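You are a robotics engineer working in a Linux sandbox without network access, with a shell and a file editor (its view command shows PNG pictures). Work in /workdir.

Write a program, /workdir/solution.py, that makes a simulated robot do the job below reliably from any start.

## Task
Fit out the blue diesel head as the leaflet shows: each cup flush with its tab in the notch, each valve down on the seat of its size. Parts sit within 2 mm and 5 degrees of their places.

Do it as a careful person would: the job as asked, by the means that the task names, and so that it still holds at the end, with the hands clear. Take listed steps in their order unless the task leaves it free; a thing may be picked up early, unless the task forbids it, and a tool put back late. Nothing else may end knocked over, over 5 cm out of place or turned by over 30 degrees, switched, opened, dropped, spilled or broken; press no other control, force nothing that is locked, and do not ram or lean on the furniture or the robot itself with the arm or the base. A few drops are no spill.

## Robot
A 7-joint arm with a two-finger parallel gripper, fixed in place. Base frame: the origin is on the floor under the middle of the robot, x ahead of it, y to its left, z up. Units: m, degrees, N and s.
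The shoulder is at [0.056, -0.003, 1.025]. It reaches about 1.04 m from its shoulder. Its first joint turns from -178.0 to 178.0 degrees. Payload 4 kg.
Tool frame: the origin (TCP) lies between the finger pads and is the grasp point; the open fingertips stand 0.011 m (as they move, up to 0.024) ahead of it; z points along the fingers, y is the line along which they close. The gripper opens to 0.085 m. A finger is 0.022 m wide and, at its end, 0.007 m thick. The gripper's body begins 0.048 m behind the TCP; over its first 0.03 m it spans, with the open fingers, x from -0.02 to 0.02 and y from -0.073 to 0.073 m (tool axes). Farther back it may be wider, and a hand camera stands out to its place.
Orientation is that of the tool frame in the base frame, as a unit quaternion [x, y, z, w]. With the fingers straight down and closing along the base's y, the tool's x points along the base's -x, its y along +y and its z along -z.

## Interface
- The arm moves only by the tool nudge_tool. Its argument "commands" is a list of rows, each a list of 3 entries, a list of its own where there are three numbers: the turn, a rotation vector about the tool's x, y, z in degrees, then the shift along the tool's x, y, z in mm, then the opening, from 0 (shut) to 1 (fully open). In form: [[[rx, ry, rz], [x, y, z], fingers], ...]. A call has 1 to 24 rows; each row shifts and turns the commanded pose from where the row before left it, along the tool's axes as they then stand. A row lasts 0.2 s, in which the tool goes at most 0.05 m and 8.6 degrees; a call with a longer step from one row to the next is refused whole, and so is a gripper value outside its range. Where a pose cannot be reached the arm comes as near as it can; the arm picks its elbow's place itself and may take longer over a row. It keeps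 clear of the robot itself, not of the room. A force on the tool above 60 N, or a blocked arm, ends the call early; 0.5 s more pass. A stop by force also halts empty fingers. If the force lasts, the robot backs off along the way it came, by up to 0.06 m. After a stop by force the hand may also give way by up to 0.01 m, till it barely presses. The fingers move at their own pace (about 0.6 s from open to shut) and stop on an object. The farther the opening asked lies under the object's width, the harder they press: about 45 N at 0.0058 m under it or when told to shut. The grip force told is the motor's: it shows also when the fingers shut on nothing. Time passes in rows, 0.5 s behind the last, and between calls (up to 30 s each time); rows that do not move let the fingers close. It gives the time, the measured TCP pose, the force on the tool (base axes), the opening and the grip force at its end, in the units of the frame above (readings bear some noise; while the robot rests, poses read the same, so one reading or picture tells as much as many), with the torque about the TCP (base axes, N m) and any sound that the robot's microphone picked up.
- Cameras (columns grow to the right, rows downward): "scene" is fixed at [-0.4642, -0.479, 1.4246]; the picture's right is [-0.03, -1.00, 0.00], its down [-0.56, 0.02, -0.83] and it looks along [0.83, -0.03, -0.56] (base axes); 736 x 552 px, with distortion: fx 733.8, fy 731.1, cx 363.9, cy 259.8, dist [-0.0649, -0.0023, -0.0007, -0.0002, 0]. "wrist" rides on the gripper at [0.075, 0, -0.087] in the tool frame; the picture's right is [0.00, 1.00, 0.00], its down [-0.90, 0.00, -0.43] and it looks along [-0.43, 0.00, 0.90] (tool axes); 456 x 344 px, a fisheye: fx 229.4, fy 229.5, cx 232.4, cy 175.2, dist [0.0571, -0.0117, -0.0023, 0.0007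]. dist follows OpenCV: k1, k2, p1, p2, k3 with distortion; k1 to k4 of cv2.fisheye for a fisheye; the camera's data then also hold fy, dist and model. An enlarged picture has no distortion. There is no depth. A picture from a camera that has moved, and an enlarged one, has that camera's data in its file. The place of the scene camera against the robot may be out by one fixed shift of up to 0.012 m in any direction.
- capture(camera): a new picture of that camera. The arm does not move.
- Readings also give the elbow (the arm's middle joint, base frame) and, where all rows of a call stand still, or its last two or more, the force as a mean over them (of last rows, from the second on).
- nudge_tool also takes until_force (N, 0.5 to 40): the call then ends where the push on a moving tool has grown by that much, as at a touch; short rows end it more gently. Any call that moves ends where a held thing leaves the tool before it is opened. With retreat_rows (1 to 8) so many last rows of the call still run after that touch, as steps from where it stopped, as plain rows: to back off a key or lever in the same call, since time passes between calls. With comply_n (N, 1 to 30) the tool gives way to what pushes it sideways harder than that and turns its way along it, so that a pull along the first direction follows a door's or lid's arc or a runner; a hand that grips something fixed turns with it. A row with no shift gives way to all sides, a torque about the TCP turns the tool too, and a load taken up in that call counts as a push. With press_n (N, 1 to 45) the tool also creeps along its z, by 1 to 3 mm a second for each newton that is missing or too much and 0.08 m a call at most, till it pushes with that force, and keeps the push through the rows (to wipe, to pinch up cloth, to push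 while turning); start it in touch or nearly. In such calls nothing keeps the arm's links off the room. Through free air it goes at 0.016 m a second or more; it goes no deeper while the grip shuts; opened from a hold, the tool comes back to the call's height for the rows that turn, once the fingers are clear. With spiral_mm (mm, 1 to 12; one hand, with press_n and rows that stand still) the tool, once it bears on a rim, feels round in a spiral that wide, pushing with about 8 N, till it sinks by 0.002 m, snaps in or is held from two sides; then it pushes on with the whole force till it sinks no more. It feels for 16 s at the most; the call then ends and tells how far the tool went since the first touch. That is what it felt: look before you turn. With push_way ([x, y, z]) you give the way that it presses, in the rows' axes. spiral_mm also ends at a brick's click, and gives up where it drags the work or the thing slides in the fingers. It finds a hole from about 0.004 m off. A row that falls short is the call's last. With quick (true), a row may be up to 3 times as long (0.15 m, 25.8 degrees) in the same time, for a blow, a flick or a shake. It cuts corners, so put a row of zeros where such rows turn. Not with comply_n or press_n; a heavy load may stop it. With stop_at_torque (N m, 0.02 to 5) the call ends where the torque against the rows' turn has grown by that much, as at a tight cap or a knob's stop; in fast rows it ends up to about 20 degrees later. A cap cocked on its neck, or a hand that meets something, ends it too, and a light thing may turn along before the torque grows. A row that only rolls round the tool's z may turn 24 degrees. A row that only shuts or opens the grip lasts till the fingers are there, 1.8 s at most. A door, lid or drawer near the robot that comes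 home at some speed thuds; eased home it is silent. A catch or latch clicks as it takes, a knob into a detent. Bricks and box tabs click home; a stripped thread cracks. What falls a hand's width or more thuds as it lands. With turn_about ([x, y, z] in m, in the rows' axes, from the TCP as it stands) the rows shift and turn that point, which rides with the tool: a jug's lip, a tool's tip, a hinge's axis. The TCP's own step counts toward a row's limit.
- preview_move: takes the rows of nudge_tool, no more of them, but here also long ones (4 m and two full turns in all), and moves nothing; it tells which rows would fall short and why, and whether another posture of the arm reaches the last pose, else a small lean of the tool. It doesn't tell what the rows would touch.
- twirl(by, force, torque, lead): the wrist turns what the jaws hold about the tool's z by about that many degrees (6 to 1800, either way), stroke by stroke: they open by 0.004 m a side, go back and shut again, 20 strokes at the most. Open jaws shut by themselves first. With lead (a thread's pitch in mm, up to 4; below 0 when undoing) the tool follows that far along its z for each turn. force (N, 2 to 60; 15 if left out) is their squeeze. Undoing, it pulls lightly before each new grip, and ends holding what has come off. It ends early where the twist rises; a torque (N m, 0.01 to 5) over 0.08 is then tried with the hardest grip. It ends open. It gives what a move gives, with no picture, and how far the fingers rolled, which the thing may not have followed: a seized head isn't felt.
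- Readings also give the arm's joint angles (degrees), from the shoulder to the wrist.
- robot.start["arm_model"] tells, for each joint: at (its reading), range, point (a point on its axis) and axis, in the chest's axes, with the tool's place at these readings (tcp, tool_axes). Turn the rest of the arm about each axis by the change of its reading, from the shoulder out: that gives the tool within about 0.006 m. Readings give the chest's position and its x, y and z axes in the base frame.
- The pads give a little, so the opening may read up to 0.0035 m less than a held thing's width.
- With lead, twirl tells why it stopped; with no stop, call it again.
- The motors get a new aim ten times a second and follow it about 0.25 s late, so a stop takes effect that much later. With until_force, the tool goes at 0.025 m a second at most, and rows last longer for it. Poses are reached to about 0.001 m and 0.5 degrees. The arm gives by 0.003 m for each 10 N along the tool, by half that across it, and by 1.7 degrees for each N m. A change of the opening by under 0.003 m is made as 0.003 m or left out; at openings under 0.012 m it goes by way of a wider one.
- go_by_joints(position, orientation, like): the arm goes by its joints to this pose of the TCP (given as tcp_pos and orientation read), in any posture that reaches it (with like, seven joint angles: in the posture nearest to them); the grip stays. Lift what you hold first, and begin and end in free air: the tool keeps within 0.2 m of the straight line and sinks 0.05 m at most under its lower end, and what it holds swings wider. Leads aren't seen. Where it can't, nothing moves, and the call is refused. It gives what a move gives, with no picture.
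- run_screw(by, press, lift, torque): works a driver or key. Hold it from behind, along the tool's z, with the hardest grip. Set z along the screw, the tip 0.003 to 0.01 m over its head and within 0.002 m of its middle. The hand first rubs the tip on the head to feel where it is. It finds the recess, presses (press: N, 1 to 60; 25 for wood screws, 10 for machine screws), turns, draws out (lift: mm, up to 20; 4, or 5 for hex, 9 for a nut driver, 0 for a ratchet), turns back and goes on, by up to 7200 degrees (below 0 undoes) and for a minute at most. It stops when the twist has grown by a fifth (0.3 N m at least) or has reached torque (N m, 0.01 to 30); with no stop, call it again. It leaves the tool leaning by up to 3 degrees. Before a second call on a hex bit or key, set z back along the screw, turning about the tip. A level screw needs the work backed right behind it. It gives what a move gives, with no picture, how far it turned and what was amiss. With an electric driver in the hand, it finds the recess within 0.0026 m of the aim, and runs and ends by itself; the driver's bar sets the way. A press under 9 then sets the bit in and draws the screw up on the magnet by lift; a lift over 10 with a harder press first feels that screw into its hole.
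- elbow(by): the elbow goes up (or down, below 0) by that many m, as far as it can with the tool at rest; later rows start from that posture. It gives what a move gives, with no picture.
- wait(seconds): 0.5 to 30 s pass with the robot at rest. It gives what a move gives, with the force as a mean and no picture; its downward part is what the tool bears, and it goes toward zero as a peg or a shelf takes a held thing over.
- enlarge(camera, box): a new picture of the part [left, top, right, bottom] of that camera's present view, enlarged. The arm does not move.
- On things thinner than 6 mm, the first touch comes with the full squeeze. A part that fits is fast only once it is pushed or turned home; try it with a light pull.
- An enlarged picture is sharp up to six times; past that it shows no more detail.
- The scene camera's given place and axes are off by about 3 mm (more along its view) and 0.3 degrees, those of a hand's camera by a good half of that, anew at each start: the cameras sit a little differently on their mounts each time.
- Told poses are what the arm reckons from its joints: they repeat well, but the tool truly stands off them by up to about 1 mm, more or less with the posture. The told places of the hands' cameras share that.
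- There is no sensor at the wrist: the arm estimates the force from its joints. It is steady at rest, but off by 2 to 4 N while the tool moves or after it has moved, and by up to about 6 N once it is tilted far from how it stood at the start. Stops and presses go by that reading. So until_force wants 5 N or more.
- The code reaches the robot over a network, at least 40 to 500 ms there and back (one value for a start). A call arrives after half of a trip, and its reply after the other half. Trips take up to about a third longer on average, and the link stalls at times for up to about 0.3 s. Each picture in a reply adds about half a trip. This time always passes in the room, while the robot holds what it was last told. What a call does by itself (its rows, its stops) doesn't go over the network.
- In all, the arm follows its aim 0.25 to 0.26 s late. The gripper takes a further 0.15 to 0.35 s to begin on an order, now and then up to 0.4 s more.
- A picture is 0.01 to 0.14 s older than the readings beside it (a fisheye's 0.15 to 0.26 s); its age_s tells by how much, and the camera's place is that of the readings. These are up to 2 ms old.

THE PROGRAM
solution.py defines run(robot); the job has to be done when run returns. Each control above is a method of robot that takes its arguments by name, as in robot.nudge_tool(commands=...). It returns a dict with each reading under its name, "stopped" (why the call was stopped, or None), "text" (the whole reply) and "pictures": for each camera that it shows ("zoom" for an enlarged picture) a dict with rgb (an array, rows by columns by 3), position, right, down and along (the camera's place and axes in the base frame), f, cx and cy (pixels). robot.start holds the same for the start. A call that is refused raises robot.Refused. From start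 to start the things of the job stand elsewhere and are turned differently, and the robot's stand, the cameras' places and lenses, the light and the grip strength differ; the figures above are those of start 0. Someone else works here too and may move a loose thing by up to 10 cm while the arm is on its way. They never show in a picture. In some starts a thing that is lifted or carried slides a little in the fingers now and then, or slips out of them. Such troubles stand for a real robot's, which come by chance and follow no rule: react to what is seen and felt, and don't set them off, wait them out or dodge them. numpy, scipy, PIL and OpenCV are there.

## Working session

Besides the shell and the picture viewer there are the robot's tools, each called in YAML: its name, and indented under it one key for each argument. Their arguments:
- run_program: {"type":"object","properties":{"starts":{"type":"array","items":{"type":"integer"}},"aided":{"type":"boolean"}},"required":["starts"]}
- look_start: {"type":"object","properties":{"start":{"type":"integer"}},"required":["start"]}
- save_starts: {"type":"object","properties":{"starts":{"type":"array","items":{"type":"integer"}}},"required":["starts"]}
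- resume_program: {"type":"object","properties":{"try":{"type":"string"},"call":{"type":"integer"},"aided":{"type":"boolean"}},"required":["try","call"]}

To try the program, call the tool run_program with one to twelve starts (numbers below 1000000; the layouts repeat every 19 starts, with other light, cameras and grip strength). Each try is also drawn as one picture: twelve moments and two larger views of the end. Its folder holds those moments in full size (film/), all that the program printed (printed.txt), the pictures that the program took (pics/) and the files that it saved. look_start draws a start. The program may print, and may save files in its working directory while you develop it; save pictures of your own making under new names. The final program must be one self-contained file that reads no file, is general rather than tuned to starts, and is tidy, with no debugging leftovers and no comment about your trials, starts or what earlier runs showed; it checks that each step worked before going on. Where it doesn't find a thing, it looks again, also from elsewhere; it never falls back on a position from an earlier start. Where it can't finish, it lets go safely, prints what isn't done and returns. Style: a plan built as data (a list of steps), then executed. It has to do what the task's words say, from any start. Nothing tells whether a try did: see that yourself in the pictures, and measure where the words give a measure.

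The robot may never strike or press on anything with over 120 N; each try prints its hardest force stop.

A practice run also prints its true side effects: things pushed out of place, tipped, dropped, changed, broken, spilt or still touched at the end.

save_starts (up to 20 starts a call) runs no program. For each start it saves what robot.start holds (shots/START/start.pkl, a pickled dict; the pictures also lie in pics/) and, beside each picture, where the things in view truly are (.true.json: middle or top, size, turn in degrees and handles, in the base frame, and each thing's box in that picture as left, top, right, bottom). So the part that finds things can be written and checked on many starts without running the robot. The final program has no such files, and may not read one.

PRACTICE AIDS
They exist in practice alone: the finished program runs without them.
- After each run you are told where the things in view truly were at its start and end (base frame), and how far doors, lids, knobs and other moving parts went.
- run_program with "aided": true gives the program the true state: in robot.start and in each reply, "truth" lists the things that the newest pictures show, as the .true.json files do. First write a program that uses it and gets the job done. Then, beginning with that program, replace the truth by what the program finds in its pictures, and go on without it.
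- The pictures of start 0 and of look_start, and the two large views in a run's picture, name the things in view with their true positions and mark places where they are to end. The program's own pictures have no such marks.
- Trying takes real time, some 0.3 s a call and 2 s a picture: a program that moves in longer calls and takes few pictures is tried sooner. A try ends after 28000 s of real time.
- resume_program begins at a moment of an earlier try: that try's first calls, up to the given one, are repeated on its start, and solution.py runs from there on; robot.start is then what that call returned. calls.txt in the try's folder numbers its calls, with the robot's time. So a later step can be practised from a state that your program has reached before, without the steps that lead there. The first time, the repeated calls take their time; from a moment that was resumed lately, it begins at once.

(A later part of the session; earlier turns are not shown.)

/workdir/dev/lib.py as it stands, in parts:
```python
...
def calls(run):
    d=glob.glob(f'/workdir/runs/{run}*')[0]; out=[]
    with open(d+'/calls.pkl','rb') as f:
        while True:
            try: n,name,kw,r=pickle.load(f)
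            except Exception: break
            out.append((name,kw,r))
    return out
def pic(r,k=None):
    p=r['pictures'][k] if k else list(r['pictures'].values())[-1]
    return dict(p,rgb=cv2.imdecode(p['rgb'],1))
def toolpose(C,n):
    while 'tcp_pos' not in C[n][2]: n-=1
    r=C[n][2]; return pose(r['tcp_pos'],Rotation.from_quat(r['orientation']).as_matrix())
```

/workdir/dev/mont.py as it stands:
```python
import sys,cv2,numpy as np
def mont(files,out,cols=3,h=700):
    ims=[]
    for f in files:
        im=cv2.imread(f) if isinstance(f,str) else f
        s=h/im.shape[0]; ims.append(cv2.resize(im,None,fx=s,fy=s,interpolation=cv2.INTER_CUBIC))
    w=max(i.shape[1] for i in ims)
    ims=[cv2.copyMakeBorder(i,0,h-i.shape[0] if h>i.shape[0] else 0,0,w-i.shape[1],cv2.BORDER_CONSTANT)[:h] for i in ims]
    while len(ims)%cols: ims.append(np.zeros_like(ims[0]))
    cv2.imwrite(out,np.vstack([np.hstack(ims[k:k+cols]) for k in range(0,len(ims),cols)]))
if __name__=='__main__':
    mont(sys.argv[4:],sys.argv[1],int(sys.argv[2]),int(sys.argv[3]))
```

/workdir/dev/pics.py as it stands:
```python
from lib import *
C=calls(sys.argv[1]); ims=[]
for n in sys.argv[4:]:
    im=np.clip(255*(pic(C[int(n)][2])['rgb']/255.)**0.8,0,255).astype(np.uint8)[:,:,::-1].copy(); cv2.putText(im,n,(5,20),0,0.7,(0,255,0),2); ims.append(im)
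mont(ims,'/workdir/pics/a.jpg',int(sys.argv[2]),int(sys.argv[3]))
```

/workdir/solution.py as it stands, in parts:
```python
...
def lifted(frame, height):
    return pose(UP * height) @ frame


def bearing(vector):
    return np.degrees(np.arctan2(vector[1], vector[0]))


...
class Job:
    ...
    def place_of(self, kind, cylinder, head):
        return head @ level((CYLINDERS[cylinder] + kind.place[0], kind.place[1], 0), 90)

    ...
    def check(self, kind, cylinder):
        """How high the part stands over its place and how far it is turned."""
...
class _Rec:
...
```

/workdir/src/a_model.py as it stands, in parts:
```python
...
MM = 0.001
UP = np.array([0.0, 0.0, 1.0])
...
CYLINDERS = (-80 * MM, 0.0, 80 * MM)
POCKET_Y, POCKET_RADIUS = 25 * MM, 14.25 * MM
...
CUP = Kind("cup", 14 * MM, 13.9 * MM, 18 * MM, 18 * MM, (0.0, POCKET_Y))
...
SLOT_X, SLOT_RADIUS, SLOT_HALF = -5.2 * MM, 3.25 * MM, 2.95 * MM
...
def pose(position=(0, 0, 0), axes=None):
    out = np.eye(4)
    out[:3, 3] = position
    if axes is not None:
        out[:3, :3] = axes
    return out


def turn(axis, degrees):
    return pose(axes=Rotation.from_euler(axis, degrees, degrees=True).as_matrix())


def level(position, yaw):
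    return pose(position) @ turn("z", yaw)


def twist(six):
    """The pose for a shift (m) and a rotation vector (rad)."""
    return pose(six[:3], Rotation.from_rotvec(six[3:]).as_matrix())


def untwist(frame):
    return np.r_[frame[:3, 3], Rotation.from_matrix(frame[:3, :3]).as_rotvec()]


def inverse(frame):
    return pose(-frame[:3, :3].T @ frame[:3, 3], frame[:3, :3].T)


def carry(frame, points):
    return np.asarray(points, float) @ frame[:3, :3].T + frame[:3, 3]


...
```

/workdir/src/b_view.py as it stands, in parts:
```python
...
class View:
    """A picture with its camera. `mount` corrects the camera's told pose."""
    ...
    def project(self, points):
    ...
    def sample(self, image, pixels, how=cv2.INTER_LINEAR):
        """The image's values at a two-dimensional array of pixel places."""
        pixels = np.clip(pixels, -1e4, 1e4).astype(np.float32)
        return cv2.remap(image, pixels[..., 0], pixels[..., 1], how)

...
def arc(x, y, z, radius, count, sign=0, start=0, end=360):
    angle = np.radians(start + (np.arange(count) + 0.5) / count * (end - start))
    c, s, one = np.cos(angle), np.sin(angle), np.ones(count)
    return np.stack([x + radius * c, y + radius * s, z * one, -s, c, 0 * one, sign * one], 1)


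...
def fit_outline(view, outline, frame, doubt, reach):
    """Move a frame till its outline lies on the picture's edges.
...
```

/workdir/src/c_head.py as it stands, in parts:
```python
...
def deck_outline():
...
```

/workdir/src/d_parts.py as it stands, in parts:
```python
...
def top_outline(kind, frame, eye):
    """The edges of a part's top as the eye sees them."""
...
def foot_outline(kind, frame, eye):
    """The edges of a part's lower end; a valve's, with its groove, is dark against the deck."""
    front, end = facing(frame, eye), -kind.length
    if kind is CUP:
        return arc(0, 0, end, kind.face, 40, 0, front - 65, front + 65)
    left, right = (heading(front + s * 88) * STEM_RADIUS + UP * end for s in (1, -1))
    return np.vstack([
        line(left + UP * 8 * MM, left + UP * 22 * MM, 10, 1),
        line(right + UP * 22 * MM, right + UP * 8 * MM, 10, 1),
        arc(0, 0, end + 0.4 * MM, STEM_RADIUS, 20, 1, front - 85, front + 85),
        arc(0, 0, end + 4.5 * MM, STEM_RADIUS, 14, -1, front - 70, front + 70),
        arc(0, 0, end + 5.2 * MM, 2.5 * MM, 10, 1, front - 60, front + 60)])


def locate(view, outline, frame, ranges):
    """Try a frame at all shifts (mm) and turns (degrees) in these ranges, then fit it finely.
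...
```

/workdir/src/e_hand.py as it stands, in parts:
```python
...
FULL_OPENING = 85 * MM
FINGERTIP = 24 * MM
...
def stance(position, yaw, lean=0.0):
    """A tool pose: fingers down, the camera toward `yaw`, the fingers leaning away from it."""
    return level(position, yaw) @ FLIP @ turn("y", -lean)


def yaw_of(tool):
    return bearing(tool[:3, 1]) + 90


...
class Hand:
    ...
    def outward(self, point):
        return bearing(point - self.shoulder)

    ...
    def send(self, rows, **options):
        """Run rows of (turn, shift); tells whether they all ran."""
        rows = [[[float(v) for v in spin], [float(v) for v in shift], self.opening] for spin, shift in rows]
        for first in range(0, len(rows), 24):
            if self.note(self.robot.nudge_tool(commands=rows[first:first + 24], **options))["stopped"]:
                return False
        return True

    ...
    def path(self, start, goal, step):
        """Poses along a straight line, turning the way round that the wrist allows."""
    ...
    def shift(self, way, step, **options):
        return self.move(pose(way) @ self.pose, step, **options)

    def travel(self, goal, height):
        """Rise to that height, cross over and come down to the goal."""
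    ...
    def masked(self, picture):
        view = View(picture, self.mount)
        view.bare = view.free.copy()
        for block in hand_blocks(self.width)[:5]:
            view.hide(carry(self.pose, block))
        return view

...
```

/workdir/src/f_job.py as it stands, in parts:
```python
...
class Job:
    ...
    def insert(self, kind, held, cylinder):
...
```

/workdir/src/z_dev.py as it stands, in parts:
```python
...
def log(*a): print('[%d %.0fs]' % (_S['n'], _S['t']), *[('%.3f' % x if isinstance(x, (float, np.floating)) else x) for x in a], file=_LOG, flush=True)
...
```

```bash
cd /workdir; grep -h -E "top in|tip |first|spiral|check|press|turned|TROUBLE|NOTE|released" runs/010_start3/log.txt | cut -c1-170; grep -h -E "check cup|press|turned|TROUBLE|NOTE|first" runs/010_start1/log.txt | cut -c1-170
```

```text
[25 53s] top in hand [-0.23 -0.04  0.    0.    0.   -1.21] 0.901 free [-0.66 -0.06 -0.93  0.31  1.32 -0.  ] 0.958
[28 61s] top in hand [-0.01  1.43  1.93  0.   -0.    1.89] 0.764 free [-1.88 -0.05 -2.33  0.05  1.4  -0.  ] 0.973
[35 70s] first False 0.619 [-0.1, -1.5, 0.4] [-0.66 -0.19 -0.62] TRUE [0.248, -0.659, 0.861] yaw -135.0 tilt 0 top 0.87
[36 76s] spiral 5.681 [1.0, -0.8, 0.2] [-0.71  0.53 -5.68] stopped in row 4: it sank and bears again, or is held from two sides; the commanded pose is now the measured on
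[40 81s] released [0.1, -1.6, 0.4] TRUE [0.248, -0.658, 0.846] yaw -133.0 tilt 0 top 0.855
[43 83s] check cup 0 [ 0.2  -0.    0.17] 2.429 0.994 TRUE [0.248, -0.658, 0.846] yaw -133.0 tilt 0 top 0.855
[45 89s] press [0.8, -0.5, 5.3] -0.000 TRUE [0.248, -0.658, 0.846] yaw -133.0 tilt 0 top 0.855 145.921
[46 91s] turned [-1.3, -0.1, 7.1] TRUE [0.249, -0.658, 0.846] yaw -134.0 tilt 0 top 0.855 143.638
[49 92s] check cup 0 [ 0.04 -0.16  0.44] 0.929 0.999 TRUE [0.249, -0.658, 0.846] yaw -134.0 tilt 0 top 0.855
[58 107s] top in hand [-0.18  0.61  0.   -0.    0.    0.31] 0.957 free [-0.32 -0.08 -0.53  0.25  1.3  -0.  ] 0.976
[61 113s] top in hand [ 0.    0.53  0.88  0.   -0.   -0.36] 0.896 free [-1.   -0.02 -1.36  0.39  1.29 -0.  ] 0.974
[67 122s] first True 6.296 [-0.5, -1.1, 1.4] [ 0.15  0.52 -6.3 ] TRUE [0.305, -0.602, 0.857] yaw -135.0 tilt 0 top 0.866
[68 123s] released [-0.2, -1.2, 1.9] TRUE [0.305, -0.602, 0.846] yaw -132.0 tilt 0 top 0.855
[71 125s] check cup 1 [ 0.15 -0.02  0.2 ] 3.355 0.986 TRUE [0.305, -0.602, 0.846] yaw -132.0 tilt 0 top 0.855
[73 131s] press [-0.2, 0.1, 2.3] -0.000 TRUE [0.305, -0.602, 0.846] yaw -132.0 tilt 0 top 0.855 152.094
[74 133s] turned [-3.2, 0.6, 7.5] TRUE [0.305, -0.602, 0.846] yaw -133.0 tilt 0 top 0.855 149.147
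[77 135s] check cup 1 [0.03 0.09 0.52] 2.288 0.986 TRUE [0.305, -0.602, 0.846] yaw -133.0 tilt 0 top 0.855
[79 141s] press [0.0, -0.1, 4.4] -0.000 TRUE [0.305, -0.602, 0.846] yaw -133.0 tilt 0 top 0.855 152.233
[80 143s] turned [1.4, -2.9, 7.9] TRUE [0.305, -0.602, 0.846] yaw -133.0 tilt 0 top 0.855 150.093
[83 145s] check cup 1 [ 0.1  -0.08  0.24] 2.615 0.989 TRUE [0.305, -0.602, 0.846] yaw -133.0 tilt 0 top 0.855
[85 151s] press [0.8, -0.4, 2.6] -0.000 TRUE [0.305, -0.602, 0.846] yaw -133.0 tilt 0 top 0.855 152.121
[86 153s] turned [-0.9, 2.1, 9.4] TRUE [0.305, -0.602, 0.846] yaw -134.0 tilt 0 top 0.855 149.510
[96 167s] top in hand [ 0.1   1.01 -0.    0.    0.   -0.38] 0.926 free [-0.34 -0.02 -0.6   0.09  1.2  -0.  ] 0.948
[99 173s] top in hand [ 0.   -0.29 -0.04 -0.    0.   -0.23] 0.947 free [-0.56 -0.04 -0.82  0.04  1.2  -0.  ] 0.974
[103 180s] first True 6.399 [-0.2, -1.0, 1.3] [ 0.46 -0.13 -6.4 ] TRUE [0.362, -0.545, 0.858] yaw -135.0 tilt 0 top 0.867
[104 181s] released [-0.2, -1.0, 1.7] TRUE [0.361, -0.545, 0.846] yaw -131.0 tilt 0 top 0.855
[107 183s] check cup 2 [ 0.06 -0.01 -0.02] 3.995 0.981 TRUE [0.361, -0.545, 0.846] yaw -131.0 tilt 0 top 0.855
[109 189s] press [2.0, 0.8, 2.3] -0.000 TRUE [0.361, -0.545, 0.846] yaw -131.0 tilt 0 top 0.855 158.908
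[110 191s] turned [-1.0, 1.2, 7.2] TRUE [0.362, -0.545, 0.846] yaw -132.0 tilt 0 top 0.855 155.042
[113 193s] check cup 2 [-0.03  0.07  0.1 ] 3.662 0.973 TRUE [0.362, -0.545, 0.846] yaw -132.0 tilt 0 top 0.855
[115 199s] press [0.4, -1.1, 2.4] -0.000 TRUE [0.362, -0.545, 0.846] yaw -132.0 tilt 0 top 0.855 159.020
[116 201s] turned [-0.8, 0.0, 7.3] TRUE [0.362, -0.545, 0.846] yaw -132.0 tilt 0 top 0.855 155.402
[119 203s] check cup 2 [-0.12  0.07  0.52] 3.287 0.983 TRUE [0.362, -0.545, 0.846] yaw -132.0 tilt 0 top 0.855
[121 209s] press [-1.7, 0.8, 8.0] -0.001 TRUE [0.362, -0.545, 0.846] yaw -132.0 tilt 0 top 0.855 158.909
[122 211s] turned [-2.7, 0.7, 8.3] TRUE [0.362, -0.545, 0.846] yaw -132.0 tilt 0 top 0.855 155.650
[132 224s] top in hand [-0.55  0.44  0.    0.    0.    0.  ] 0.953 free [-0.37  0.01 -0.24 -0.16  0.39  0.  ] 0.951
[135 230s] top in hand [-0.    0.7   0.36 -0.   -0.   -0.  ] 0.763 free [-0.09 -0.06 -0.09 -0.24 -0.07 -0.  ] 0.753
[136 230s] tip [ 0.35 -0.2   0.  ] 0.980
[141 240s] first True 8.611 [0.7, -0.2, 1.5] [ -0.14  -0.26 -26.61] TRUE [0.29, -0.674, 0.877] yaw -178.0 tilt 0 top 0.926
[143 246s] released [0.1, -0.6, 1.6] TRUE [0.29, -0.674, 0.806] yaw -172.0 tilt 0 top 0.855
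[146 248s] check large valve 0 [-0.11  0.06  0.43] 0.000 0.714 TRUE [0.29, -0.674, 0.806] yaw -172.0 tilt 0 top 0.855
[157 264s] top in hand [-0.18  0.31  0.   -0.    0.    0.  ] 0.892 free [-0.2   0.03 -0.16 -0.14  0.24 -0.  ] 0.885
[160 271s] top in hand [-0.    0.24  0.93  0.   -0.    0.  ] 0.677 free [-0.74 -0.11 -0.55 -0.26  0.07  0.  ] 0.701
[161 271s] tip [ 0.42 -0.31  0.  ] 0.981
[167 282s] first True 8.420 [-0.6, 0.8, 1.4] [  0.72  -0.04 -26.42] TRUE [0.347, -0.618, 0.877] yaw -162.0 tilt 0 top 0.926
[169 288s] released [-0.2, -0.8, 2.8] TRUE [0.347, -0.617, 0.806] yaw -180.0 tilt 0 top 0.855
[172 290s] check large valve 1 [ 0.07 -0.09 -0.7 ] -0.000 0.766 TRUE [0.347, -0.617, 0.806] yaw -180.0 tilt 0 top 0.855
[181 302s] top in hand [-0.17  1.13 -0.   -0.   -0.   -0.  ] 0.934 free [ 0.1  -0.02  0.02 -0.47 -0.06 -0.  ] 0.927
[184 308s] top in hand [ 0.    0.2   0.28 -0.    0.   -0.  ] 0.750 free [-1.66 -0.08 -1.12 -0.57  0.79  0.  ] 0.741
[185 308s] tip [ 0.57 -0.04  0.  ] 0.978
[193 322s] first True 9.911 [-2.2, -0.5, 1.0] [ -0.09   0.02 -27.91] TRUE [0.403, -0.561, 0.876] yaw -158.0 tilt 0 top 0.926
[195 328s] released [-0.8, -0.8, 0.6] TRUE [0.404, -0.561, 0.806] yaw -159.0 tilt 0 top 0.855
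[198 330s] check large valve 2 [-0.11 -0.04  0.41] 0.000 0.705 TRUE [0.404, -0.561, 0.806] yaw -159.0 tilt 0 top 0.855
[208 344s] top in hand [-0.36  0.63 -0.   -0.    0.    0.  ] 0.904 free [ 0.72 -0.1   0.52 -0.54 -0.06  0.  ] 0.910
[211 351s] top in hand [-0.    0.25 -0.02 -0.    0.    0.  ] 0.932 free [-0.55 -0.11 -0.38 -0.59  0.19 -0.01] 0.934
[212 351s] tip [ 0.72 -0.33  0.  ] 0.927
[219 363s] first True 8.052 [1.1, -0.6, 2.1] [  0.51  -0.11 -26.05] TRUE [0.263, -0.702, 0.878] yaw -146.0 tilt 0 top 0.927
[221 369s] released [0.9, -0.7, 2.2] TRUE [0.263, -0.702, 0.806] yaw -151.0 tilt 0 top 0.855
[224 371s] check small valve 0 [ 0.03  0.12 -0.51] 0.000 0.747 TRUE [0.263, -0.702, 0.806] yaw -151.0 tilt 0 top 0.855
[237 387s] top in hand [-0.07  0.33  0.    0.    0.    0.  ] 0.886 free [ 0.39 -0.06  0.34 -0.24  0.27 -0.  ] 0.902
[240 394s] top in hand [ 0.    0.14  0.18 -0.    0.    0.  ] 0.934 free [-0.22 -0.07 -0.11 -0.35  0.35  0.  ] 0.929
[241 394s] tip [ 0.32 -0.4   0.  ] 0.934
[246 404s] first True 8.554 [0.0, -0.4, 1.2] [  0.73  -0.13 -26.55] TRUE [0.319, -0.645, 0.878] yaw -144.0 tilt 0 top 0.927
[248 410s] released [1.4, 0.8, 2.5] TRUE [0.319, -0.645, 0.806] yaw -136.0 tilt 0 top 0.855
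[251 412s] check small valve 1 [-0.05  0.15  0.46] -0.000 0.655 TRUE [0.319, -0.645, 0.806] yaw -136.0 tilt 0 top 0.855
[260 424s] top in hand [-0.12  0.69  0.    0.    0.    0.  ] 0.859 free [-0.05 -0.06  0.01 -0.31  0.28 -0.  ] 0.854
[263 430s] top in hand [ 0.    0.11  0.49 -0.    0.   -0.  ] 0.910 free [-1.26 -0.08 -0.77 -0.45  0.82  0.  ] 0.910
[264 430s] tip [ 0.32 -0.49  0.  ] 0.934
[269 440s] first True 9.574 [-0.6, -0.7, 0.5] [  0.51  -0.27 -27.57] TRUE [0.376, -0.589, 0.876] yaw -145.0 tilt 0 top 0.925
[271 446s] released [-0.5, -0.1, 2.2] TRUE [0.376, -0.589, 0.806] yaw -147.0 tilt 0 top 0.855
[274 448s] check small valve 2 [ 0.1  -0.17 -0.45] -0.000 0.716 TRUE [0.376, -0.589, 0.806] yaw -147.0 tilt 0 top 0.855
[37 69s] first True 6.596 [1.6, -2.0, 1.5] [ 0.38 -0.18 -6.6 ] TRUE [0.248, -0.658, 0.858] yaw -136.0 tilt 0 top 0.867
[43 74s] check cup 0 [ 0.14 -0.16  0.05] -2.850 0.989 TRUE [0.248, -0.658, 0.846] yaw -138.0 tilt 0 top 0.855
[45 80s] press [-1.0, 3.1, 6.0] -0.000 TRUE [0.248, -0.658, 0.846] yaw -138.0 tilt 0 top 0.855 145.921
[46 82s] turned [-0.6, 0.4, 6.9] TRUE [0.249, -0.659, 0.846] yaw -137.0 tilt 0 top 0.855 149.037
[49 84s] check cup 0 [-0.05  0.05  0.09] -1.658 0.976 TRUE [0.249, -0.658, 0.846] yaw -137.0 tilt 0 top 0.855
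[68 114s] first True 6.317 [3.4, 0.1, -0.9] [ 0.57 -0.46 -6.32] TRUE [0.305, -0.602, 0.858] yaw -135.0 tilt 0 top 0.867
[76 121s] check cup 1 [ 0.2  -0.13 -0.13] 0.709 0.998 TRUE [0.305, -0.602, 0.846] yaw -134.0 tilt 0 top 0.855
[92 149s] first True 5.843 [0.3, 0.7, 0.2] [-0.21 -0.51 -5.84] TRUE [0.361, -0.545, 0.858] yaw -136.0 tilt 0 top 0.867
[101 157s] check cup 2 [ 0.   -0.05  0.1 ] -1.571 0.991 TRUE [0.362, -0.545, 0.846] yaw -137.0 tilt 0 top 0.855
[122 189s] first True 9.629 [0.2, 0.3, -1.0] [  0.68  -0.15 -27.63] TRUE [0.29, -0.674, 0.877] yaw -174.0 tilt 1 top 0.926
[146 226s] first True 7.971 [-0.5, -0.7, -0.9] [  0.65  -0.22 -25.97] TRUE [0.347, -0.617, 0.879] yaw -177.0 tilt 0 top 0.928
[170 263s] first True 8.292 [-0.5, -0.2, 0.0] [  0.48  -0.01 -26.29] TRUE [0.403, -0.561, 0.879] yaw -163.0 tilt 1 top 0.928
[195 301s] first True 8.055 [-1.1, -0.7, -1.0] [  0.37   0.14 -26.05] TRUE [0.263, -0.702, 0.878] yaw -155.0 tilt 0 top 0.927
[218 337s] first True 8.348 [-1.1, -0.8, -1.3] [  0.44  -0.46 -26.35] TRUE [0.319, -0.645, 0.878] yaw -157.0 tilt 0 top 0.927
[243 373s] first True 9.184 [-1.0, 0.2, -0.2] [  0.38  -0.22 -27.18] TRUE [0.376, -0.589, 0.877] yaw -138.0 tilt 0 top 0.926
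```

```bash
cd /workdir/dev; cat > t26.py <<'E'
from lib import *
ims=[]
for run,ns in (('010_start1',((42,43,0),(30,30,0))),('010_start3',((106,107,2),(112,113,2)))):
  C=calls(run)
  for n0,n,c in ns:
    if not C[n0][2]['pictures'] : print('no',n0); continue
    v=View(pic(C[n0][2]))
    head=level(np.array([325,-620.5,857.5 if run[-1]=='1' else 856])*MM,45.)
    head,share=fit_outline(v,deck_outline(),head,(4,4,4,1,1,1),4*MM); print(share)
    v=View(pic(C[n][2]))
    x,y=np.meshgrid(np.arange(-300,300)/30*MM,np.arange(300,-300,-1)/30*MM+14*MM)
    P=carry(head,np.stack([x+CYLINDERS[c],y+POCKET_Y,0*x],-1))
    im=np.clip(255*(v.sample(v.rgb,v.project(P),cv2.INTER_CUBIC).clip(0,255)/255)**0.7,0,255).astype(np.uint8)[:,:,::-1].copy()
    for a in (-15,-14,-12,12,14,15):
        for r in (13,21): cv2.circle(im,(int(300+r*30*np.sin(np.radians(a))),int(300+14*30-r*30*np.cos(np.radians(a)))),2,(0,0,255),-1)
    ims.append(im)
mont(ims,'/workdir/pics/a.jpg',4,500)
E
python3 t26.py; cp ../pics/a.jpg ../pics/b.jpg; python3 pics.py 010_start3 4 456 25 28 58 61
```

```text
0.8115942028985508
0.11764705882352941
0.8411214953271028
0.7477876106194691
```

View /workdir/pics/b.jpg

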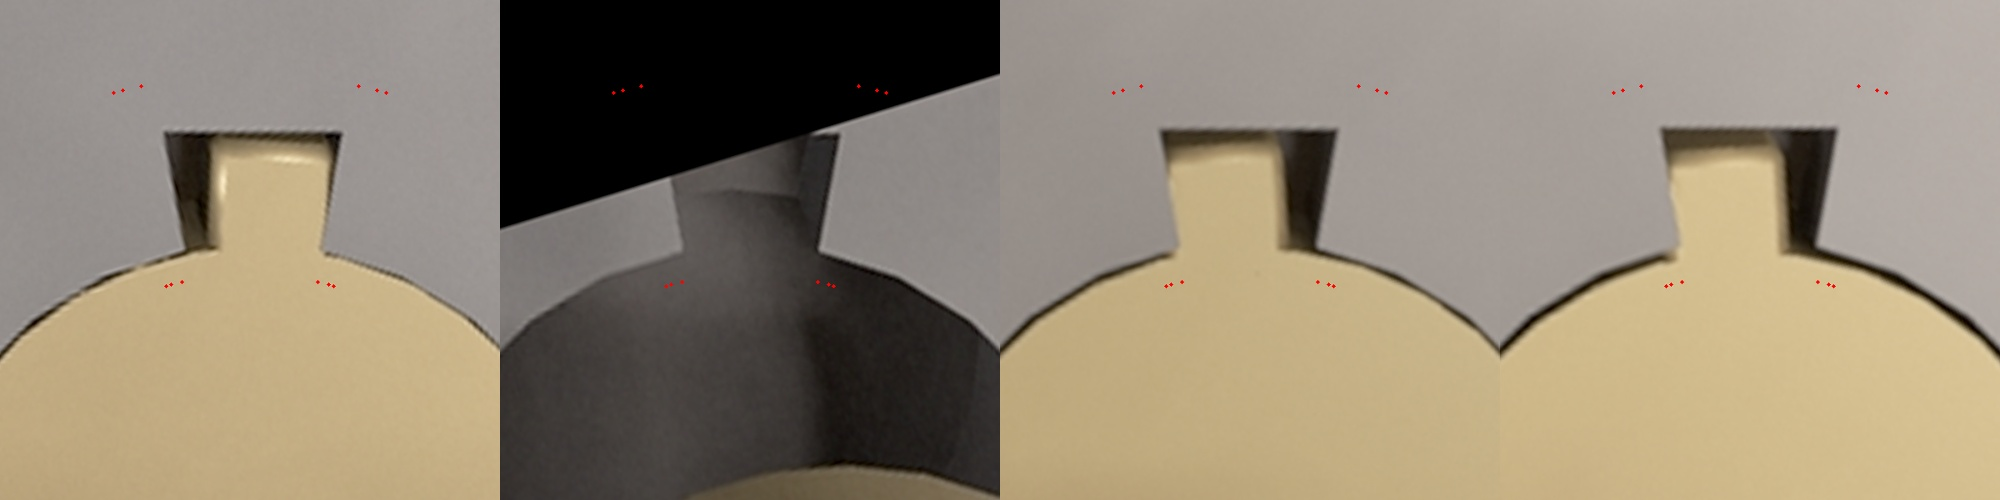

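View /workdir/pics/a.jpg

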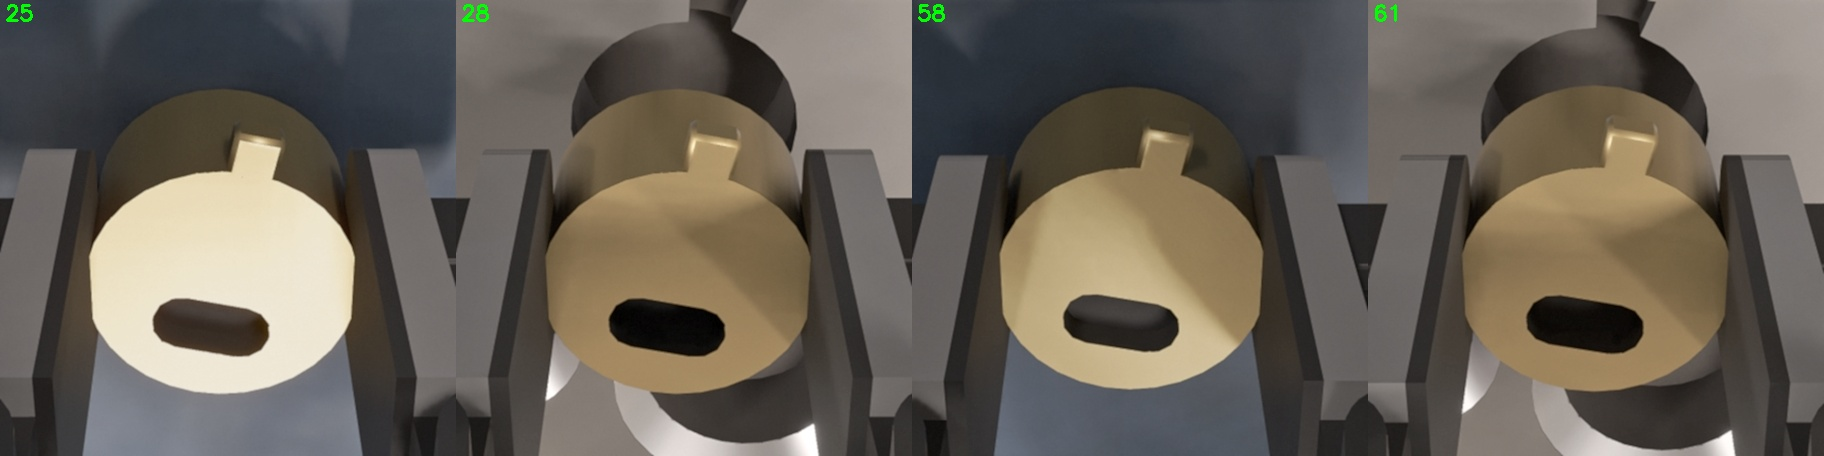

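```bash
cd /workdir/dev; cat > t27.py <<'E'
from lib import *
for run in ('010_start3','010_start1'):
  C=calls(run); cam=inverse(toolpose(C,0))@View(pic(C[0][2],'wrist')).told
  last=None; out=[]
  for n,(name,kw,r) in enumerate(C):
    if 'tcp_pos' in r and name!='enlarge' and name!='capture': last=(n,toolpose(C,n),r['time_s'],name,len(kw.get('commands',[]))); k=0
    elif name in('enlarge','capture') and kw['camera']=='wrist':
        p=list(r['pictures'].values())[-1]
        u,_,vt=np.linalg.svd(np.array([p[k] for k in ('right','down','along')],float).T)
        T=pose(p['position'],u@vt)@inverse(cam)
        d=untwist(inverse(last[1])@T)
        out.append('%d(%d):%.1f/%.2f'%(n,n-last[0],np.linalg.norm(d[:3])/MM,np.degrees(np.linalg.norm(d[3:]))))
  print(run,' '.join(out))
print([k for k in C[28][2]], C[4][2]['text'][:400])
E
python3 t27.py
```

```text
010_start3 2(1):0.7/0.11 4(1):1.1/0.15 6(1):0.8/0.18 8(1):1.5/0.17 10(1):0.7/0.14 12(1):0.6/0.17 18(1):1.1/0.07 19(2):1.2/0.07 21(1):1.2/0.11 25(1):0.9/0.05 28(1):1.0/0.16 29(2):0.9/0.13 42(1):0.6/0.05 43(2):0.6/0.04 48(1):0.7/0.12 49(2):0.8/0.12 51(1):0.7/0.06 52(2):0.9/0.04 54(1):0.6/0.12 58(1):0.5/0.11 61(1):0.5/0.07 62(2):0.5/0.07 70(1):0.5/0.03 71(2):0.6/0.03 76(1):0.6/0.10 77(2):0.6/0.08 82(1):0.2/0.05 83(2):0.2/0.05 89(1):1.1/0.10 90(2):1.2/0.10 92(1):0.7/0.12 96(1):0.7/0.20 99(1):0.6/0.13 100(2):0.4/0.12 106(1):0.4/0.09 107(2):0.5/0.08 112(1):0.5/0.05 113(2):0.4/0.05 118(1):0.2/0.09 119(2):0.3/0.09 125(1):0.6/0.04 126(2):0.5/0.06 128(1):0.5/0.12 132(1):0.6/0.09 135(1):1.0/0.05 136(2):1.0/0.06 138(1):0.6/0.08 145(1):0.8/0.15 146(2):0.8/0.14 148(1):0.6/0.07 149(2):0.7/0.06 151(1):0.5/0.02 157(1):0.3/0.08 160(1):1.1/0.14 161(2):1.0/0.13 163(1):1.0/0.09 171(1):0.7/0.07 172(2):0.6/0.07 174(1):0.8/0.05 175(2):0.8/0.03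 177(1):0.7/0.16 181(1):0.3/0.07 184(1):0.5/0.11 185(2):0.6/0.12 187(1):0.9/0.07 197(1):0.6/0.02 198(2):0.6/0.03 200(1):0.9/0.15 201(2):1.1/0.16 203(1):1.1/0.10 208(1):0.8/0.13 211(1):1.1/0.10 212(2):1.0/0.11 214(1):0.7/0.08 223(1):0.7/0.06 224(2):0.6/0.04 227(1):0.6/0.12 228(2):0.6/0.12 230(1):1.0/0.05 237(1):0.7/0.11 240(1):1.0/0.07 241(2):1.0/0.08 243(1):0.7/0.06 250(1):0.8/0.14 251(2):0.7/0.15 253(1):0.6/0.10 254(2):0.6/0.11 256(1):0.6/0.06 260(1):0.5/0.08 263(1):0.9/0.15 264(2):0.9/0.14 266(1):0.6/0.10 273(1):1.0/0.11 274(2):1.0/0.12 276(1):1.1/0.14
010_start1 2(1):0.5/0.13 4(1):0.5/0.10 6(1):0.5/0.10 8(1):1.7/0.07 10(1):0.8/0.14 12(1):0.8/0.07 18(1):0.7/0.11 19(2):0.8/0.14 21(1):0.3/0.06 27(1):0.2/0.06 30(1):0.5/0.08 31(2):0.6/0.09 42(1):0.4/0.08 43(2):0.6/0.09 48(1):0.5/0.13 49(2):0.5/0.13 51(1):0.3/0.12 52(2):0.3/0.16 54(1):0.8/0.06 58(1):0.5/0.09 61(1):1.0/0.02 62(2):0.9/0.03 75(1):0.7/0.07 76(2):0.7/0.08 78(1):1.2/0.04 79(2):0.9/0.03 81(1):0.3/0.10 86(1):0.4/0.10 89(1):0.7/0.10 90(2):0.8/0.10 100(1):0.1/0.06 101(2):0.2/0.08 103(1):0.6/0.04 104(2):0.8/0.06 106(1):0.5/0.07 110(1):0.5/0.05 113(1):0.5/0.03 114(2):0.6/0.04 116(1):0.3/0.06 126(1):0.6/0.07 127(2):0.8/0.08 129(1):0.4/0.08 130(2):0.4/0.10 132(1):0.2/0.04 138(1):0.6/0.05 141(1):0.4/0.06 142(2):0.4/0.05 144(1):0.5/0.08 150(1):0.6/0.01 151(2):0.7/0.02 154(1):0.3/0.12 155(2):0.6/0.14 157(1):0.3/0.09 161(1):0.6/0.09 164(1):0.3/0.07 165(2):0.2/0.08 167(1):0.2/0.12 174(1):0.1/0.07 175(2):0.2/0.07 177(1):0.1/0.09 178(2):0.2/0.09 180(1):0.5/0.09 184(1):0.7/0.10 187(1):0.7/0.12 188(2):0.8/0.11 190(1):0.5/0.06 199(1):0.3/0.09 200(2):0.3/0.09 202(1):0.3/0.07 203(2):0.5/0.07 205(1):0.2/0.08 209(1):0.3/0.09 212(1):0.7/0.10 213(2):0.7/0.09 215(1):0.4/0.16 222(1):0.4/0.06 223(2):0.5/0.07 226(1):0.1/0.07 227(2):0.3/0.07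 229(1):0.6/0.07 234(1):0.3/0.09 237(1):0.5/0.03 238(2):0.5/0.04 240(1):0.3/0.12 247(1):0.2/0.04 248(2):0.2/0.05 250(1):0.7/0.09
['stopped', 'text', 'time_s', 'tcp_pos', 'orientation', 'force', 'wrist_torque', 'width', 'finger_force', 'joint angles', 'elbow', "joints allow a turn about the tool's z of", 'chest position', 'chest axes', 'truth', 'pictures'] 0.82 times; it has an f, cx and cy of its own
```

```bash
cd /workdir/dev; cat > t28.py <<'E'
from lib import *
np.set_printoptions(precision=1,suppress=True)
C=calls('010_start3')
cmd=None
for n in list(range(26,36))+list(range(134,143))+list(range(183,194)):
    name,kw,r=C[n]; T=toolpose(C,n); P=toolpose(C,n-1)
    if 'commands' in kw:
        G=P.copy()
        for a,b,_ in kw['commands']: G=G@twist(np.r_[np.array(b)*MM,np.radians(a)])
        print(n,'move',len(kw['commands']),r['time_s'],'asked',(G-P)[:3,3]/MM,'miss',(T-G)[:3,3]/MM)
    else: print(n,name,r['time_s'],'miss',(T-G)[:3,3]/MM)
E
python3 t28.py
```

```text
26 move 5 55.3 asked [-0.  0. 20.] miss [ 0.4 -0.7 -0.2]
27 move 22 60.6 asked [150.5  17.9 109.3] miss [0.4 0.5 0.1]Traceback (most recent call last):
  File "/workdir/dev/t28.py", line 11, in <module>
    else: print(n,name,r['time_s'],'miss',(T-G)[:3,3]/MM)
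                       ~^^^^^^^^^^
KeyError: 'time_s'
```

```bash
cd /workdir/dev; sed -i "s/else: print(n,name,r\['time_s'\]/else: print(n,name,r.get('time_s'),'tcp_pos' in r/" t28.py; python3 t28.py; python3 - <<'E'
import sys; sys.path.insert(0,'/workdir/dev')
from lib import *
C=calls('010_start3')
for n in (27,28,18): print(C[n][0],list(C[n][2].keys())); print(C[n][2]['text'][:700])
E
```

```text
26 move 5 55.3 asked [-0.  0. 20.] miss [ 0.4 -0.7 -0.2]
27 move 22 60.6 asked [150.5  17.9 109.3] miss [0.4 0.5 0.1]
28 enlarge None False miss [0.4 0.5 0.1]
29 enlarge None False miss [0.4 0.5 0.1]
30 move 3 62.8 asked [  0.6   0.6 -13.3] miss [-0.5 -0.6 -0.2]
31 move 2 63.9 asked [ 0.3  0.4 -0.5] miss [-0.3 -0.4  0.5]
32 move 2 65.0 asked [ 0.3  0.4 -0.5] miss [ 0.6  0.8 -0.6]
33 move 2 66.1 asked [-0.3 -0.4  0.2] miss [ 0.2  0.4 -0.4]
34 move 2 67.2 asked [-0.2 -0.4  0.4] miss [-0.4 -0.8  0.2]
35 move 13 69.7 asked [-0.  -0.  -8.1] miss [-0.4  0.4  5.4]
134 move 15 230.5 asked [ -51.  -190.9   78.3] miss [-0.9  0.7  0.1]
135 enlarge None False miss [-0.9  0.7  0.1]
136 enlarge None False miss [-0.9  0.7  0.1]
137 move 6 233.3 asked [ 18.7 -42.2  -6.4] miss [-0.2  0.   0.1]
138 enlarge None False miss [-0.2  0.   0.1]
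139 move 4 235.1 asked [  0.5  -0.2 -22.9] miss [0.1 0.1 0.5]
140 move 2 236.3 asked [ 0.1 -0.2 -1. ] miss [-0.2  0.1 -0.9]
141 move 17 240.4 asked [  0.    0.  -10.6] miss [ 0.1 -0.5  0.4]
142 move 20 245.1 asked [ -0.   -0.  -54.7] miss [ 0.5 -0.4  0.4]
183 move 13 308.4 asked [138.2 -76.3  78.2] miss [ 0.3 -0.2  0.4]
184 enlarge None False miss [ 0.3 -0.2  0.4]
185 enlarge None False miss [ 0.3 -0.2  0.4]
186 move 6 311.1 asked [ 17.2 -41.5  -6.7] miss [-0.5 -0.1 -0.6]
187 enlarge None False miss [-0.5 -0.1 -0.6]
188 move 4 313.0 asked [  0.9  -0.1 -21.9] miss [-0.6  0.2 -0. ]
189 move 2 314.1 asked [ 0.6 -0.2 -1. ] miss [ 0.7 -0.2  0.4]
190 move 2 315.2 asked [-0.9  0.2 -0.3] miss [ 0.1 -0.4  0.3]
191 move 2 316.3 asked [-0.4  0.4 -0.3] miss [0.3 0.6 0.3]
192 move 2 317.4 asked [-0.3 -0.3 -0.3] miss [-1.  0. -0.]
193 move 17 321.6 asked [  0.   -0.  -11.1] miss [ 1.  -0.2 -0.9]
nudge_tool ['stopped', 'text', 'time_s', 'tcp_pos', 'orientation', 'force', 'wrist_torque', 'width', 'finger_force', 'joint angles', 'elbow', "joints allow a turn about the tool's z of", 'chest position', 'chest axes', 'truth', 'pictures']
time_s: 60.6
tcp_pos: [0.2487, -0.6593, 0.901]
orientation: [0.276, 0.961, -0.003, -0.003]
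force: [0.9, -0.9, 1.3]
wrist_torque: [0.17, 0.19, 0.03]
width: 0.0279
finger_force: 38.0
joint angles: [-67.1, 62.6, 29.2, 31.3, -25.3, 89.3, -130.1]
elbow: [0.1999, -0.348, 1.2159]
joints allow a turn about the tool's z of: [50.0, -320.0]
chest position: [0.0001, -0.0001, 1.0246]
chest axes: [[1.0, 0.0, 0.0], [0.0, 1.0, 0.0], [0.0, 0.0, 1.0]]
enlarge ['stopped', 'text', '5.33 times; it has an f, cx and cy of its own', 'truth', 'pictures']
5.33 times; it has an f, cx and cy of its own
capture ['stopped', 'text', 'taken', 'truth', 'pictures']
taken
```

```bash
cd /workdir/dev; cat > t29.py <<'E'
from lib import *
np.set_printoptions(precision=1,suppress=True)
def campose(r,cam):
    p=list(r['pictures'].values())[-1]
    u,_,vt=np.linalg.svd(np.array([p[k] for k in ('right','down','along')],float).T)
    return pose(p['position'],u@vt)@inverse(cam)
C=calls('010_start1'); cam=inverse(toolpose(C,0))@View(pic(C[0][2],'wrist')).told
G=toolpose(C,0); out=[]
for n in range(1,len(C)):
    name,kw,r=C[n]; T=toolpose(C,n)
    if 'commands' in kw:
        for a,b,_ in kw['commands']: G=G@twist(np.r_[np.array(b)*MM,np.radians(a)])
        if r['stopped'] or 'press_n' in kw: G=T.copy(); out.append('%d STOP'%n)
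        else: out.append('%d %s'%(n,(T-G)[:3,3]/MM))
    elif kw.get('camera')=='wrist': out.append('   pic %s'%((campose(r,cam)-G)[:3,3]/MM))
print(' | '.join(out[100:175]))
E
python3 t29.py
```

```text
   pic [-0.9 -0.6 -5.1] | 102 [-0.3 -0.4 -3.8] |    pic [-0.4 -0.9 -4. ] |    pic [-0.4 -1.1 -4.2] | 105 [-0.2  0.1 -3.7] |    pic [ 0.2  0.1 -3.8] | 107 [-0.2  0.1 -3.1] | 108 [-0.5  0.8 -4. ] | 109 [-0.7  0.1 -3.1] |    pic [-0.5 -0.3 -3.3] | 111 [-0.   0.  -3.3] | 112 [-0.7 -1.  -4.7] |    pic [-0.9 -0.6 -4.8] |    pic [-1.  -0.6 -4.8] | 115 [-0.6 -0.3 -5.8] |    pic [-0.7  0.  -5.9] | 117 [-1.1 -0.1 -5.6] | 118 [-1.2 -0.4 -5.4] | 119 [-1.3 -0.8 -5.9] | 120 [-0.9 -1.  -5.6] | 121 [-1.3 -0.4 -5.5] | 122 [-0.5 -0.9 -6.1] | 123 [-0.6 -0.9 -5.8] | 124 [-0.7  0.3 -6.5] | 125 [-1.  -0.8 -6.1] |    pic [-1.1 -0.3 -6.3] |    pic [-1.  -0.2 -6.5] | 128 [-0.5 -0.7 -4.4] |    pic [-0.8 -0.7 -4.6] |    pic [-0.8 -0.7 -4.7] | 131 [-0.7  0.2 -4.9] |    pic [-0.5  0.3 -5. ] | 133 [-0.1  0.9 -4.1] | 134 [-0.4  0.2 -4.7] | 135 [ 0.3  0.  -4.1] | 136 [-0.1  0.1 -3.7] | 137 [-0.2  0.2 -4.5] |    pic [ 0.3  0.2 -4.5] | 139 [-0.6  0.5 -4.2] | 140 [-0.  -0.7 -4.7] |    pic [ 0.  -0.5 -5.1] |    pic [ 0.  -0.5 -5.1] | 143 [-1.  -1.  -5.5] |    pic [-0.9 -0.5 -5.7] | 145 [-1.1 -0.7 -5.8] | 146 [-0.5 -0.7 -4.8] | 147 [-0.2 -0.5 -4.9] | 148 [ 0.5  0.6 -5.5] | 149 [ 0.5  0.1 -5.7] |    pic [ 0.4  0.4 -6.2] |    pic [ 0.4  0.4 -6.3] | 153 [ 0.7  1.1 -3.9] |    pic [ 1.   0.9 -3.9] |    pic [ 1.1  0.7 -4. ] | 156 [ 1.1  1.  -4.5] |    pic [ 1.2  0.7 -4.4] | 158 [ 0.9  1.1 -3.8] | 159 [ 0.6  1.6 -3.6] | 160 [ 0.6  1.5 -3.4] |    pic [ 1.2  1.3 -3.5] | 162 [ 1.   0.8 -3.8] | 163 [ 0.8 -0.8 -4.5] |    pic [ 0.9 -0.9 -4.7] |    pic [ 0.9 -0.9 -4.6] | 166 [ 0.7 -1.1 -5.9] |    pic [ 0.7 -0.9 -5.9] |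 168 [ 0.5  0.2 -5.2] | 169 [ 0.7 -0.4 -5.2] | 170 [ 1.  -0.8 -4.4] | 171 [ 1.2  0.5 -5. ] | 172 [ 1.   0.7 -5.5] | 173 [ 1.3  1.  -5.2] |    pic [ 1.3  0.8 -5.2] |    pic [ 1.3  0.8 -5.3] | 176 [ 1.6  0.4 -3.6]
```

```bash
cd /workdir/dev; cat > t30.py <<'E'
from lib import *
np.set_printoptions(precision=2,suppress=True)
def campose(r,cam):
    p=list(r['pictures'].values())[-1]
    u,_,vt=np.linalg.svd(np.array([p[k] for k in ('right','down','along')],float).T)
    return pose(p['position'],u@vt)@inverse(cam)
for run in ('010_start1','010_start3'):
 C=calls(run); cam=inverse(toolpose(C,0))@View(pic(C[0][2],'wrist')).told
 for kmin in (1,0.5,0.3,0.15,0.05):
  G=toolpose(C,0); res=[]; small=[]; cnt=3
  for n in range(1,len(C)):
    name,kw,r=C[n]; T=toolpose(C,n)
    if 'commands' in kw:
        P=G.copy()
        for a,b,_ in kw['commands']: G=G@twist(np.r_[np.array(b)*MM,np.radians(a)])
        if r['stopped'] or 'press_n' in kw: G=T.copy(); cnt=0; continue
        d=untwist(inverse(G)@T); cnt+=1
        if cnt>3:
            v=np.r_[G[:3,:3]@d[:3]/MM,np.degrees(G[:3,:3]@d[3:])]; (small if np.linalg.norm((G-P)[:3,3])<0.03 else res).append(v)
        G=G@twist(d*max(kmin,1/cnt))
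  print(run,kmin,'long',np.sqrt(np.mean(np.square(res),0)),'short',np.sqrt(np.mean(np.square(small),0)))
E
python3 t30.py
```

```text
010_start1 1 long [0.48 0.44 0.56 0.15 0.14 0.18] short [0.41 0.42 0.66 0.16 0.14 0.14]
010_start1 0.5 long [0.45 0.43 0.55 0.14 0.13 0.16] short [0.39 0.37 0.61 0.15 0.12 0.12]
010_start1 0.3 long [0.45 0.44 0.57 0.13 0.13 0.16] short [0.41 0.36 0.62 0.15 0.13 0.12]
010_start1 0.15 long [0.46 0.47 0.64 0.13 0.13 0.15] short [0.45 0.37 0.66 0.15 0.14 0.13]
010_start1 0.05 long [0.53 0.61 0.87 0.14 0.13 0.15] short [0.55 0.48 0.85 0.16 0.15 0.14]
010_start3 1 long [0.62 0.46 0.53 0.17 0.16 0.14] short [0.43 0.42 0.58 0.15 0.13 0.15]
010_start3 0.5 long [0.53 0.4  0.46 0.15 0.14 0.14] short [0.37 0.39 0.56 0.13 0.12 0.13]
010_start3 0.3 long [0.52 0.41 0.45 0.14 0.14 0.14] short [0.37 0.4  0.57 0.13 0.13 0.14]
010_start3 0.15 long [0.53 0.46 0.49 0.14 0.14 0.13] short [0.4  0.42 0.58 0.13 0.13 0.14]
010_start3 0.05 long [0.62 0.67 0.55 0.15 0.14 0.14] short [0.48 0.59 0.61 0.13 0.13 0.14]
```

```bash
cd /workdir/dev; cat >> lib.py <<'E'
import re
def campose(C,n):
    cam=inverse(toolpose(C,0))@View(pic(C[0][2],'wrist')).told
    p=list(C[n][2]['pictures'].values())[-1]
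    u,_,vt=np.linalg.svd(np.array([p[k] for k in ('right','down','along')],float).T)
    return pose(p['position'],u@vt)@inverse(cam)
def logof(run): return open(glob.glob(f'/workdir/runs/{run}*')[0]+'/log.txt').read().split('\n')
def nums(s): return np.array([float(x) for x in re.findall(r'-?\d+\.\d*(?:e-?\d+)?|-?\d+',s)])
def setup(run):
    """calls, mount, head"""
    C=calls(run); L=logof(run)
    m=nums([l for l in L if '] mount' in l][0].split('mount')[1]); rise=nums([l for l in L if '] felt' in l][0].split('felt')[1])[0]*MM
    cam=inverse(toolpose(C,0))@View(pic(C[0][2],'wrist')).told
    mount=inverse(cam)@pose((0,0,-rise))@cam@twist(np.r_[m[:3]*MM,np.radians(m[3:6])])
    return C,mount,level(m[6:9]*MM+UP*rise,m[9])
E
cat > t31.py <<'E'
from lib import *
np.set_printoptions(precision=2,suppress=True)
for face,foot,slot in ((13.9,18,0.98),(13.9,17.3,0.98),(13.85,17.3,0.97),(13.85,17.5,0.97)):
 R=[]
 for run in ('010_start1','010_start3'):
  C,mount,head=setup(run); L=logof(run)
  for l in L:
    if '] gripped 0.028' in l and 'top 0.758' in l:
        n=int(l[1:].split()[0]); x=nums(l.split('gripped')[1]); yaw=float(re.search(r'yaw (\S+)',l).group(1))-90
        v=View(pic(C[n][2]),mount); T=campose(C,n)
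        fr=level(x[7:10]*MM,yaw); sq=turn('z',yaw_of(T)-yaw)
        o=top_outline(CUP,fr,v.eye); o[:70,:2]*=face/13.9
        o[70:90,:3]=np.vstack([arc(SLOT_X, SLOT_HALF, 0, slot * SLOT_RADIUS, 10, 1, 0, 180),arc(SLOT_X, -SLOT_HALF, 0, slot * SLOT_RADIUS, 10, 1, 180, 360)])[:,:3]
        f=foot_outline(CUP,fr,v.eye); f[:,2]=-foot*MM; f[:,:2]*=face/13.9
        o=np.vstack([o,f]); o[:,:3],o[:,3:6]=carry(inverse(sq),o[:,:3]),carry(inverse(sq),o[:,3:6]); o=o[abs(o[:,1])<12.5*MM]
        a,s1=locate(v,o,fr@sq,dict(x=(-1,1,0.3),y=(-1,1,0.3),rz=(-3,3,1)))
        b,s2=locate(v,o,a,dict(x=(-3,3,0.5),z=(-3,3,0.5),y=(0,0,0.3),ry=(-4,4,1),rx=(0,0,0.5),rz=(0,0,1)))
        R.append(np.r_[untwist(inverse(a)@b)/np.r_[[MM]*3,[0.01745]*3],s1,s2])
 print(face,foot,slot,np.mean(R,0),np.std(R,0))
E
python3 t31.py
```

```text
13.9 18 0.98 [-0.81 -0.02 -0.96  0.11  1.33 -0.21  0.88  0.94] [0.4  0.06 0.32 0.18 0.1  0.24 0.07 0.04]
13.9 17.3 0.98 [-0.06 -0.   -0.14  0.01  0.56 -0.16  0.95  0.95] [0.18 0.05 0.18 0.17 0.09 0.21 0.04 0.04]
13.85 17.3 0.97 [ 0.19 -0.02  0.12  0.04  0.63 -0.23  0.94  0.95] [0.15 0.06 0.21 0.17 0.09 0.15 0.04 0.04]
13.85 17.5 0.97 [-0.01 -0.01 -0.15  0.05  0.87 -0.22  0.94  0.94] [0.22 0.06 0.23 0.18 0.09 0.24 0.05 0.04]
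```

```bash
cd /workdir; python3 - <<'E'
p='src/d_parts.py'; s=open(p).read()
s=s.replace('return arc(0, 0, end, kind.face, 40','return arc(0, 0, end + 1.1 * MM, kind.face, 40')
open(p,'w').write(s)
p='src/e_hand.py'; s=open(p).read()
s=s.replace('''        view = View(picture, self.mount)
        view.bare''','''        view = View(picture, self.mount)
        self.pose = view.told @ inverse(self.camera)
        view.bare''')
open(p,'w').write(s)
E
cd dev; python3 - <<'E'
from lib import *
C,mount,head=setup('010_start3')
cam=inverse(toolpose(C,0))@View(pic(C[0][2],'wrist')).told
lens={k:v for k,v in C[0][2]['pictures']['wrist'].items() if k!='rgb'}
open('/workdir/dev/state.py','w').write('from numpy import array\n_MOUNT=array(%r)\n_HEAD=array(%r)\n'%(mount.tolist(),head.tolist()))
E
cat > exp2.py <<'E'

def run(robot):
    robot = _Rec(robot)
    job = Job(robot); hand = job.hand
    hand.mount, job.head = _MOUNT, _HEAD
    c = 2
    place = job.place_of(CUP, c, job.head); spot = place[:3, 3]
    def twist_it(angle, gap, force):
        hand.opening = gap / FULL_OPENING
        tool = stance(spot + UP * FINGERTIP, hand.outward(spot) - 140)
        hand.travel(lifted(tool, 8 * MM), job.deck + 45 * MM)
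        hand.shift(-UP * 12 * MM, 1 * MM, until_force=6)
        hand.send([((0, 0, -angle / 6), (0, 0, 0))] * 6 + [((0, 0, 0), (0, 0, 0))] * 2, press_n=force)
        hand.shift(UP * 40 * MM, 10 * MM)
    def drag(way, force):
        hand.opening = 0
        yaw = bearing(place[:3, 0])
        edge = carry(place, (8 * MM, -way / 2, 0))
        tool = stance(edge, yaw, 12) @ pose((-11 * MM, 0, -FINGERTIP))
        hand.travel(lifted(tool, 8 * MM), job.deck + 45 * MM)
        hand.shift(-UP * 12 * MM, 1 * MM, until_force=6)
        log('touch', carry(inverse(place) @ hand.pose, (11 * MM, 0, FINGERTIP)) / MM)
        step = hand.pose[:3, :3].T @ place[:3, 1] * way / MM / 6
        hand.send([((0, 0, 0), step)] * 6 + [((0, 0, 0), (0, 0, 0))] * 2, press_n=force)
        log('dragged', carry(inverse(place) @ hand.pose, (11 * MM, 0, FINGERTIP)) / MM, hand.reply['force'])
        hand.shift(UP * 40 * MM, 10 * MM)
    a = job.check(CUP, c)[1]
    for name, f in (('twist8 gap0', lambda s: twist_it(s * 10, 0, 8)), ('twist gap4', lambda s: twist_it(s * 10, 4 * MM, 8)), ('twist gap10', lambda s: twist_it(s * 10, 10 * MM, 8)),
                    ('twist gap0 20N', lambda s: twist_it(s * 10, 0, 20)), ('drag2', lambda s: drag(s * 2 * MM, 8)), ('drag4', lambda s: drag(s * 4 * MM, 8))):
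        for _ in range(2):
            f(-np.sign(a)); b = job.check(CUP, c)[1]; log('RESULT', name, a, b); a = b
E
cd ..; cat src/[a-z]_*.py dev/state.py dev/exp2.py > solution.py; sed -n 105,108p runs/010_start3/calls.txt | cut -c1-100
```

```text
105 183.1 s nudge_tool
106 183.3 s enlarge
107 183.6 s enlarge
108 185.3 s nudge_tool
```

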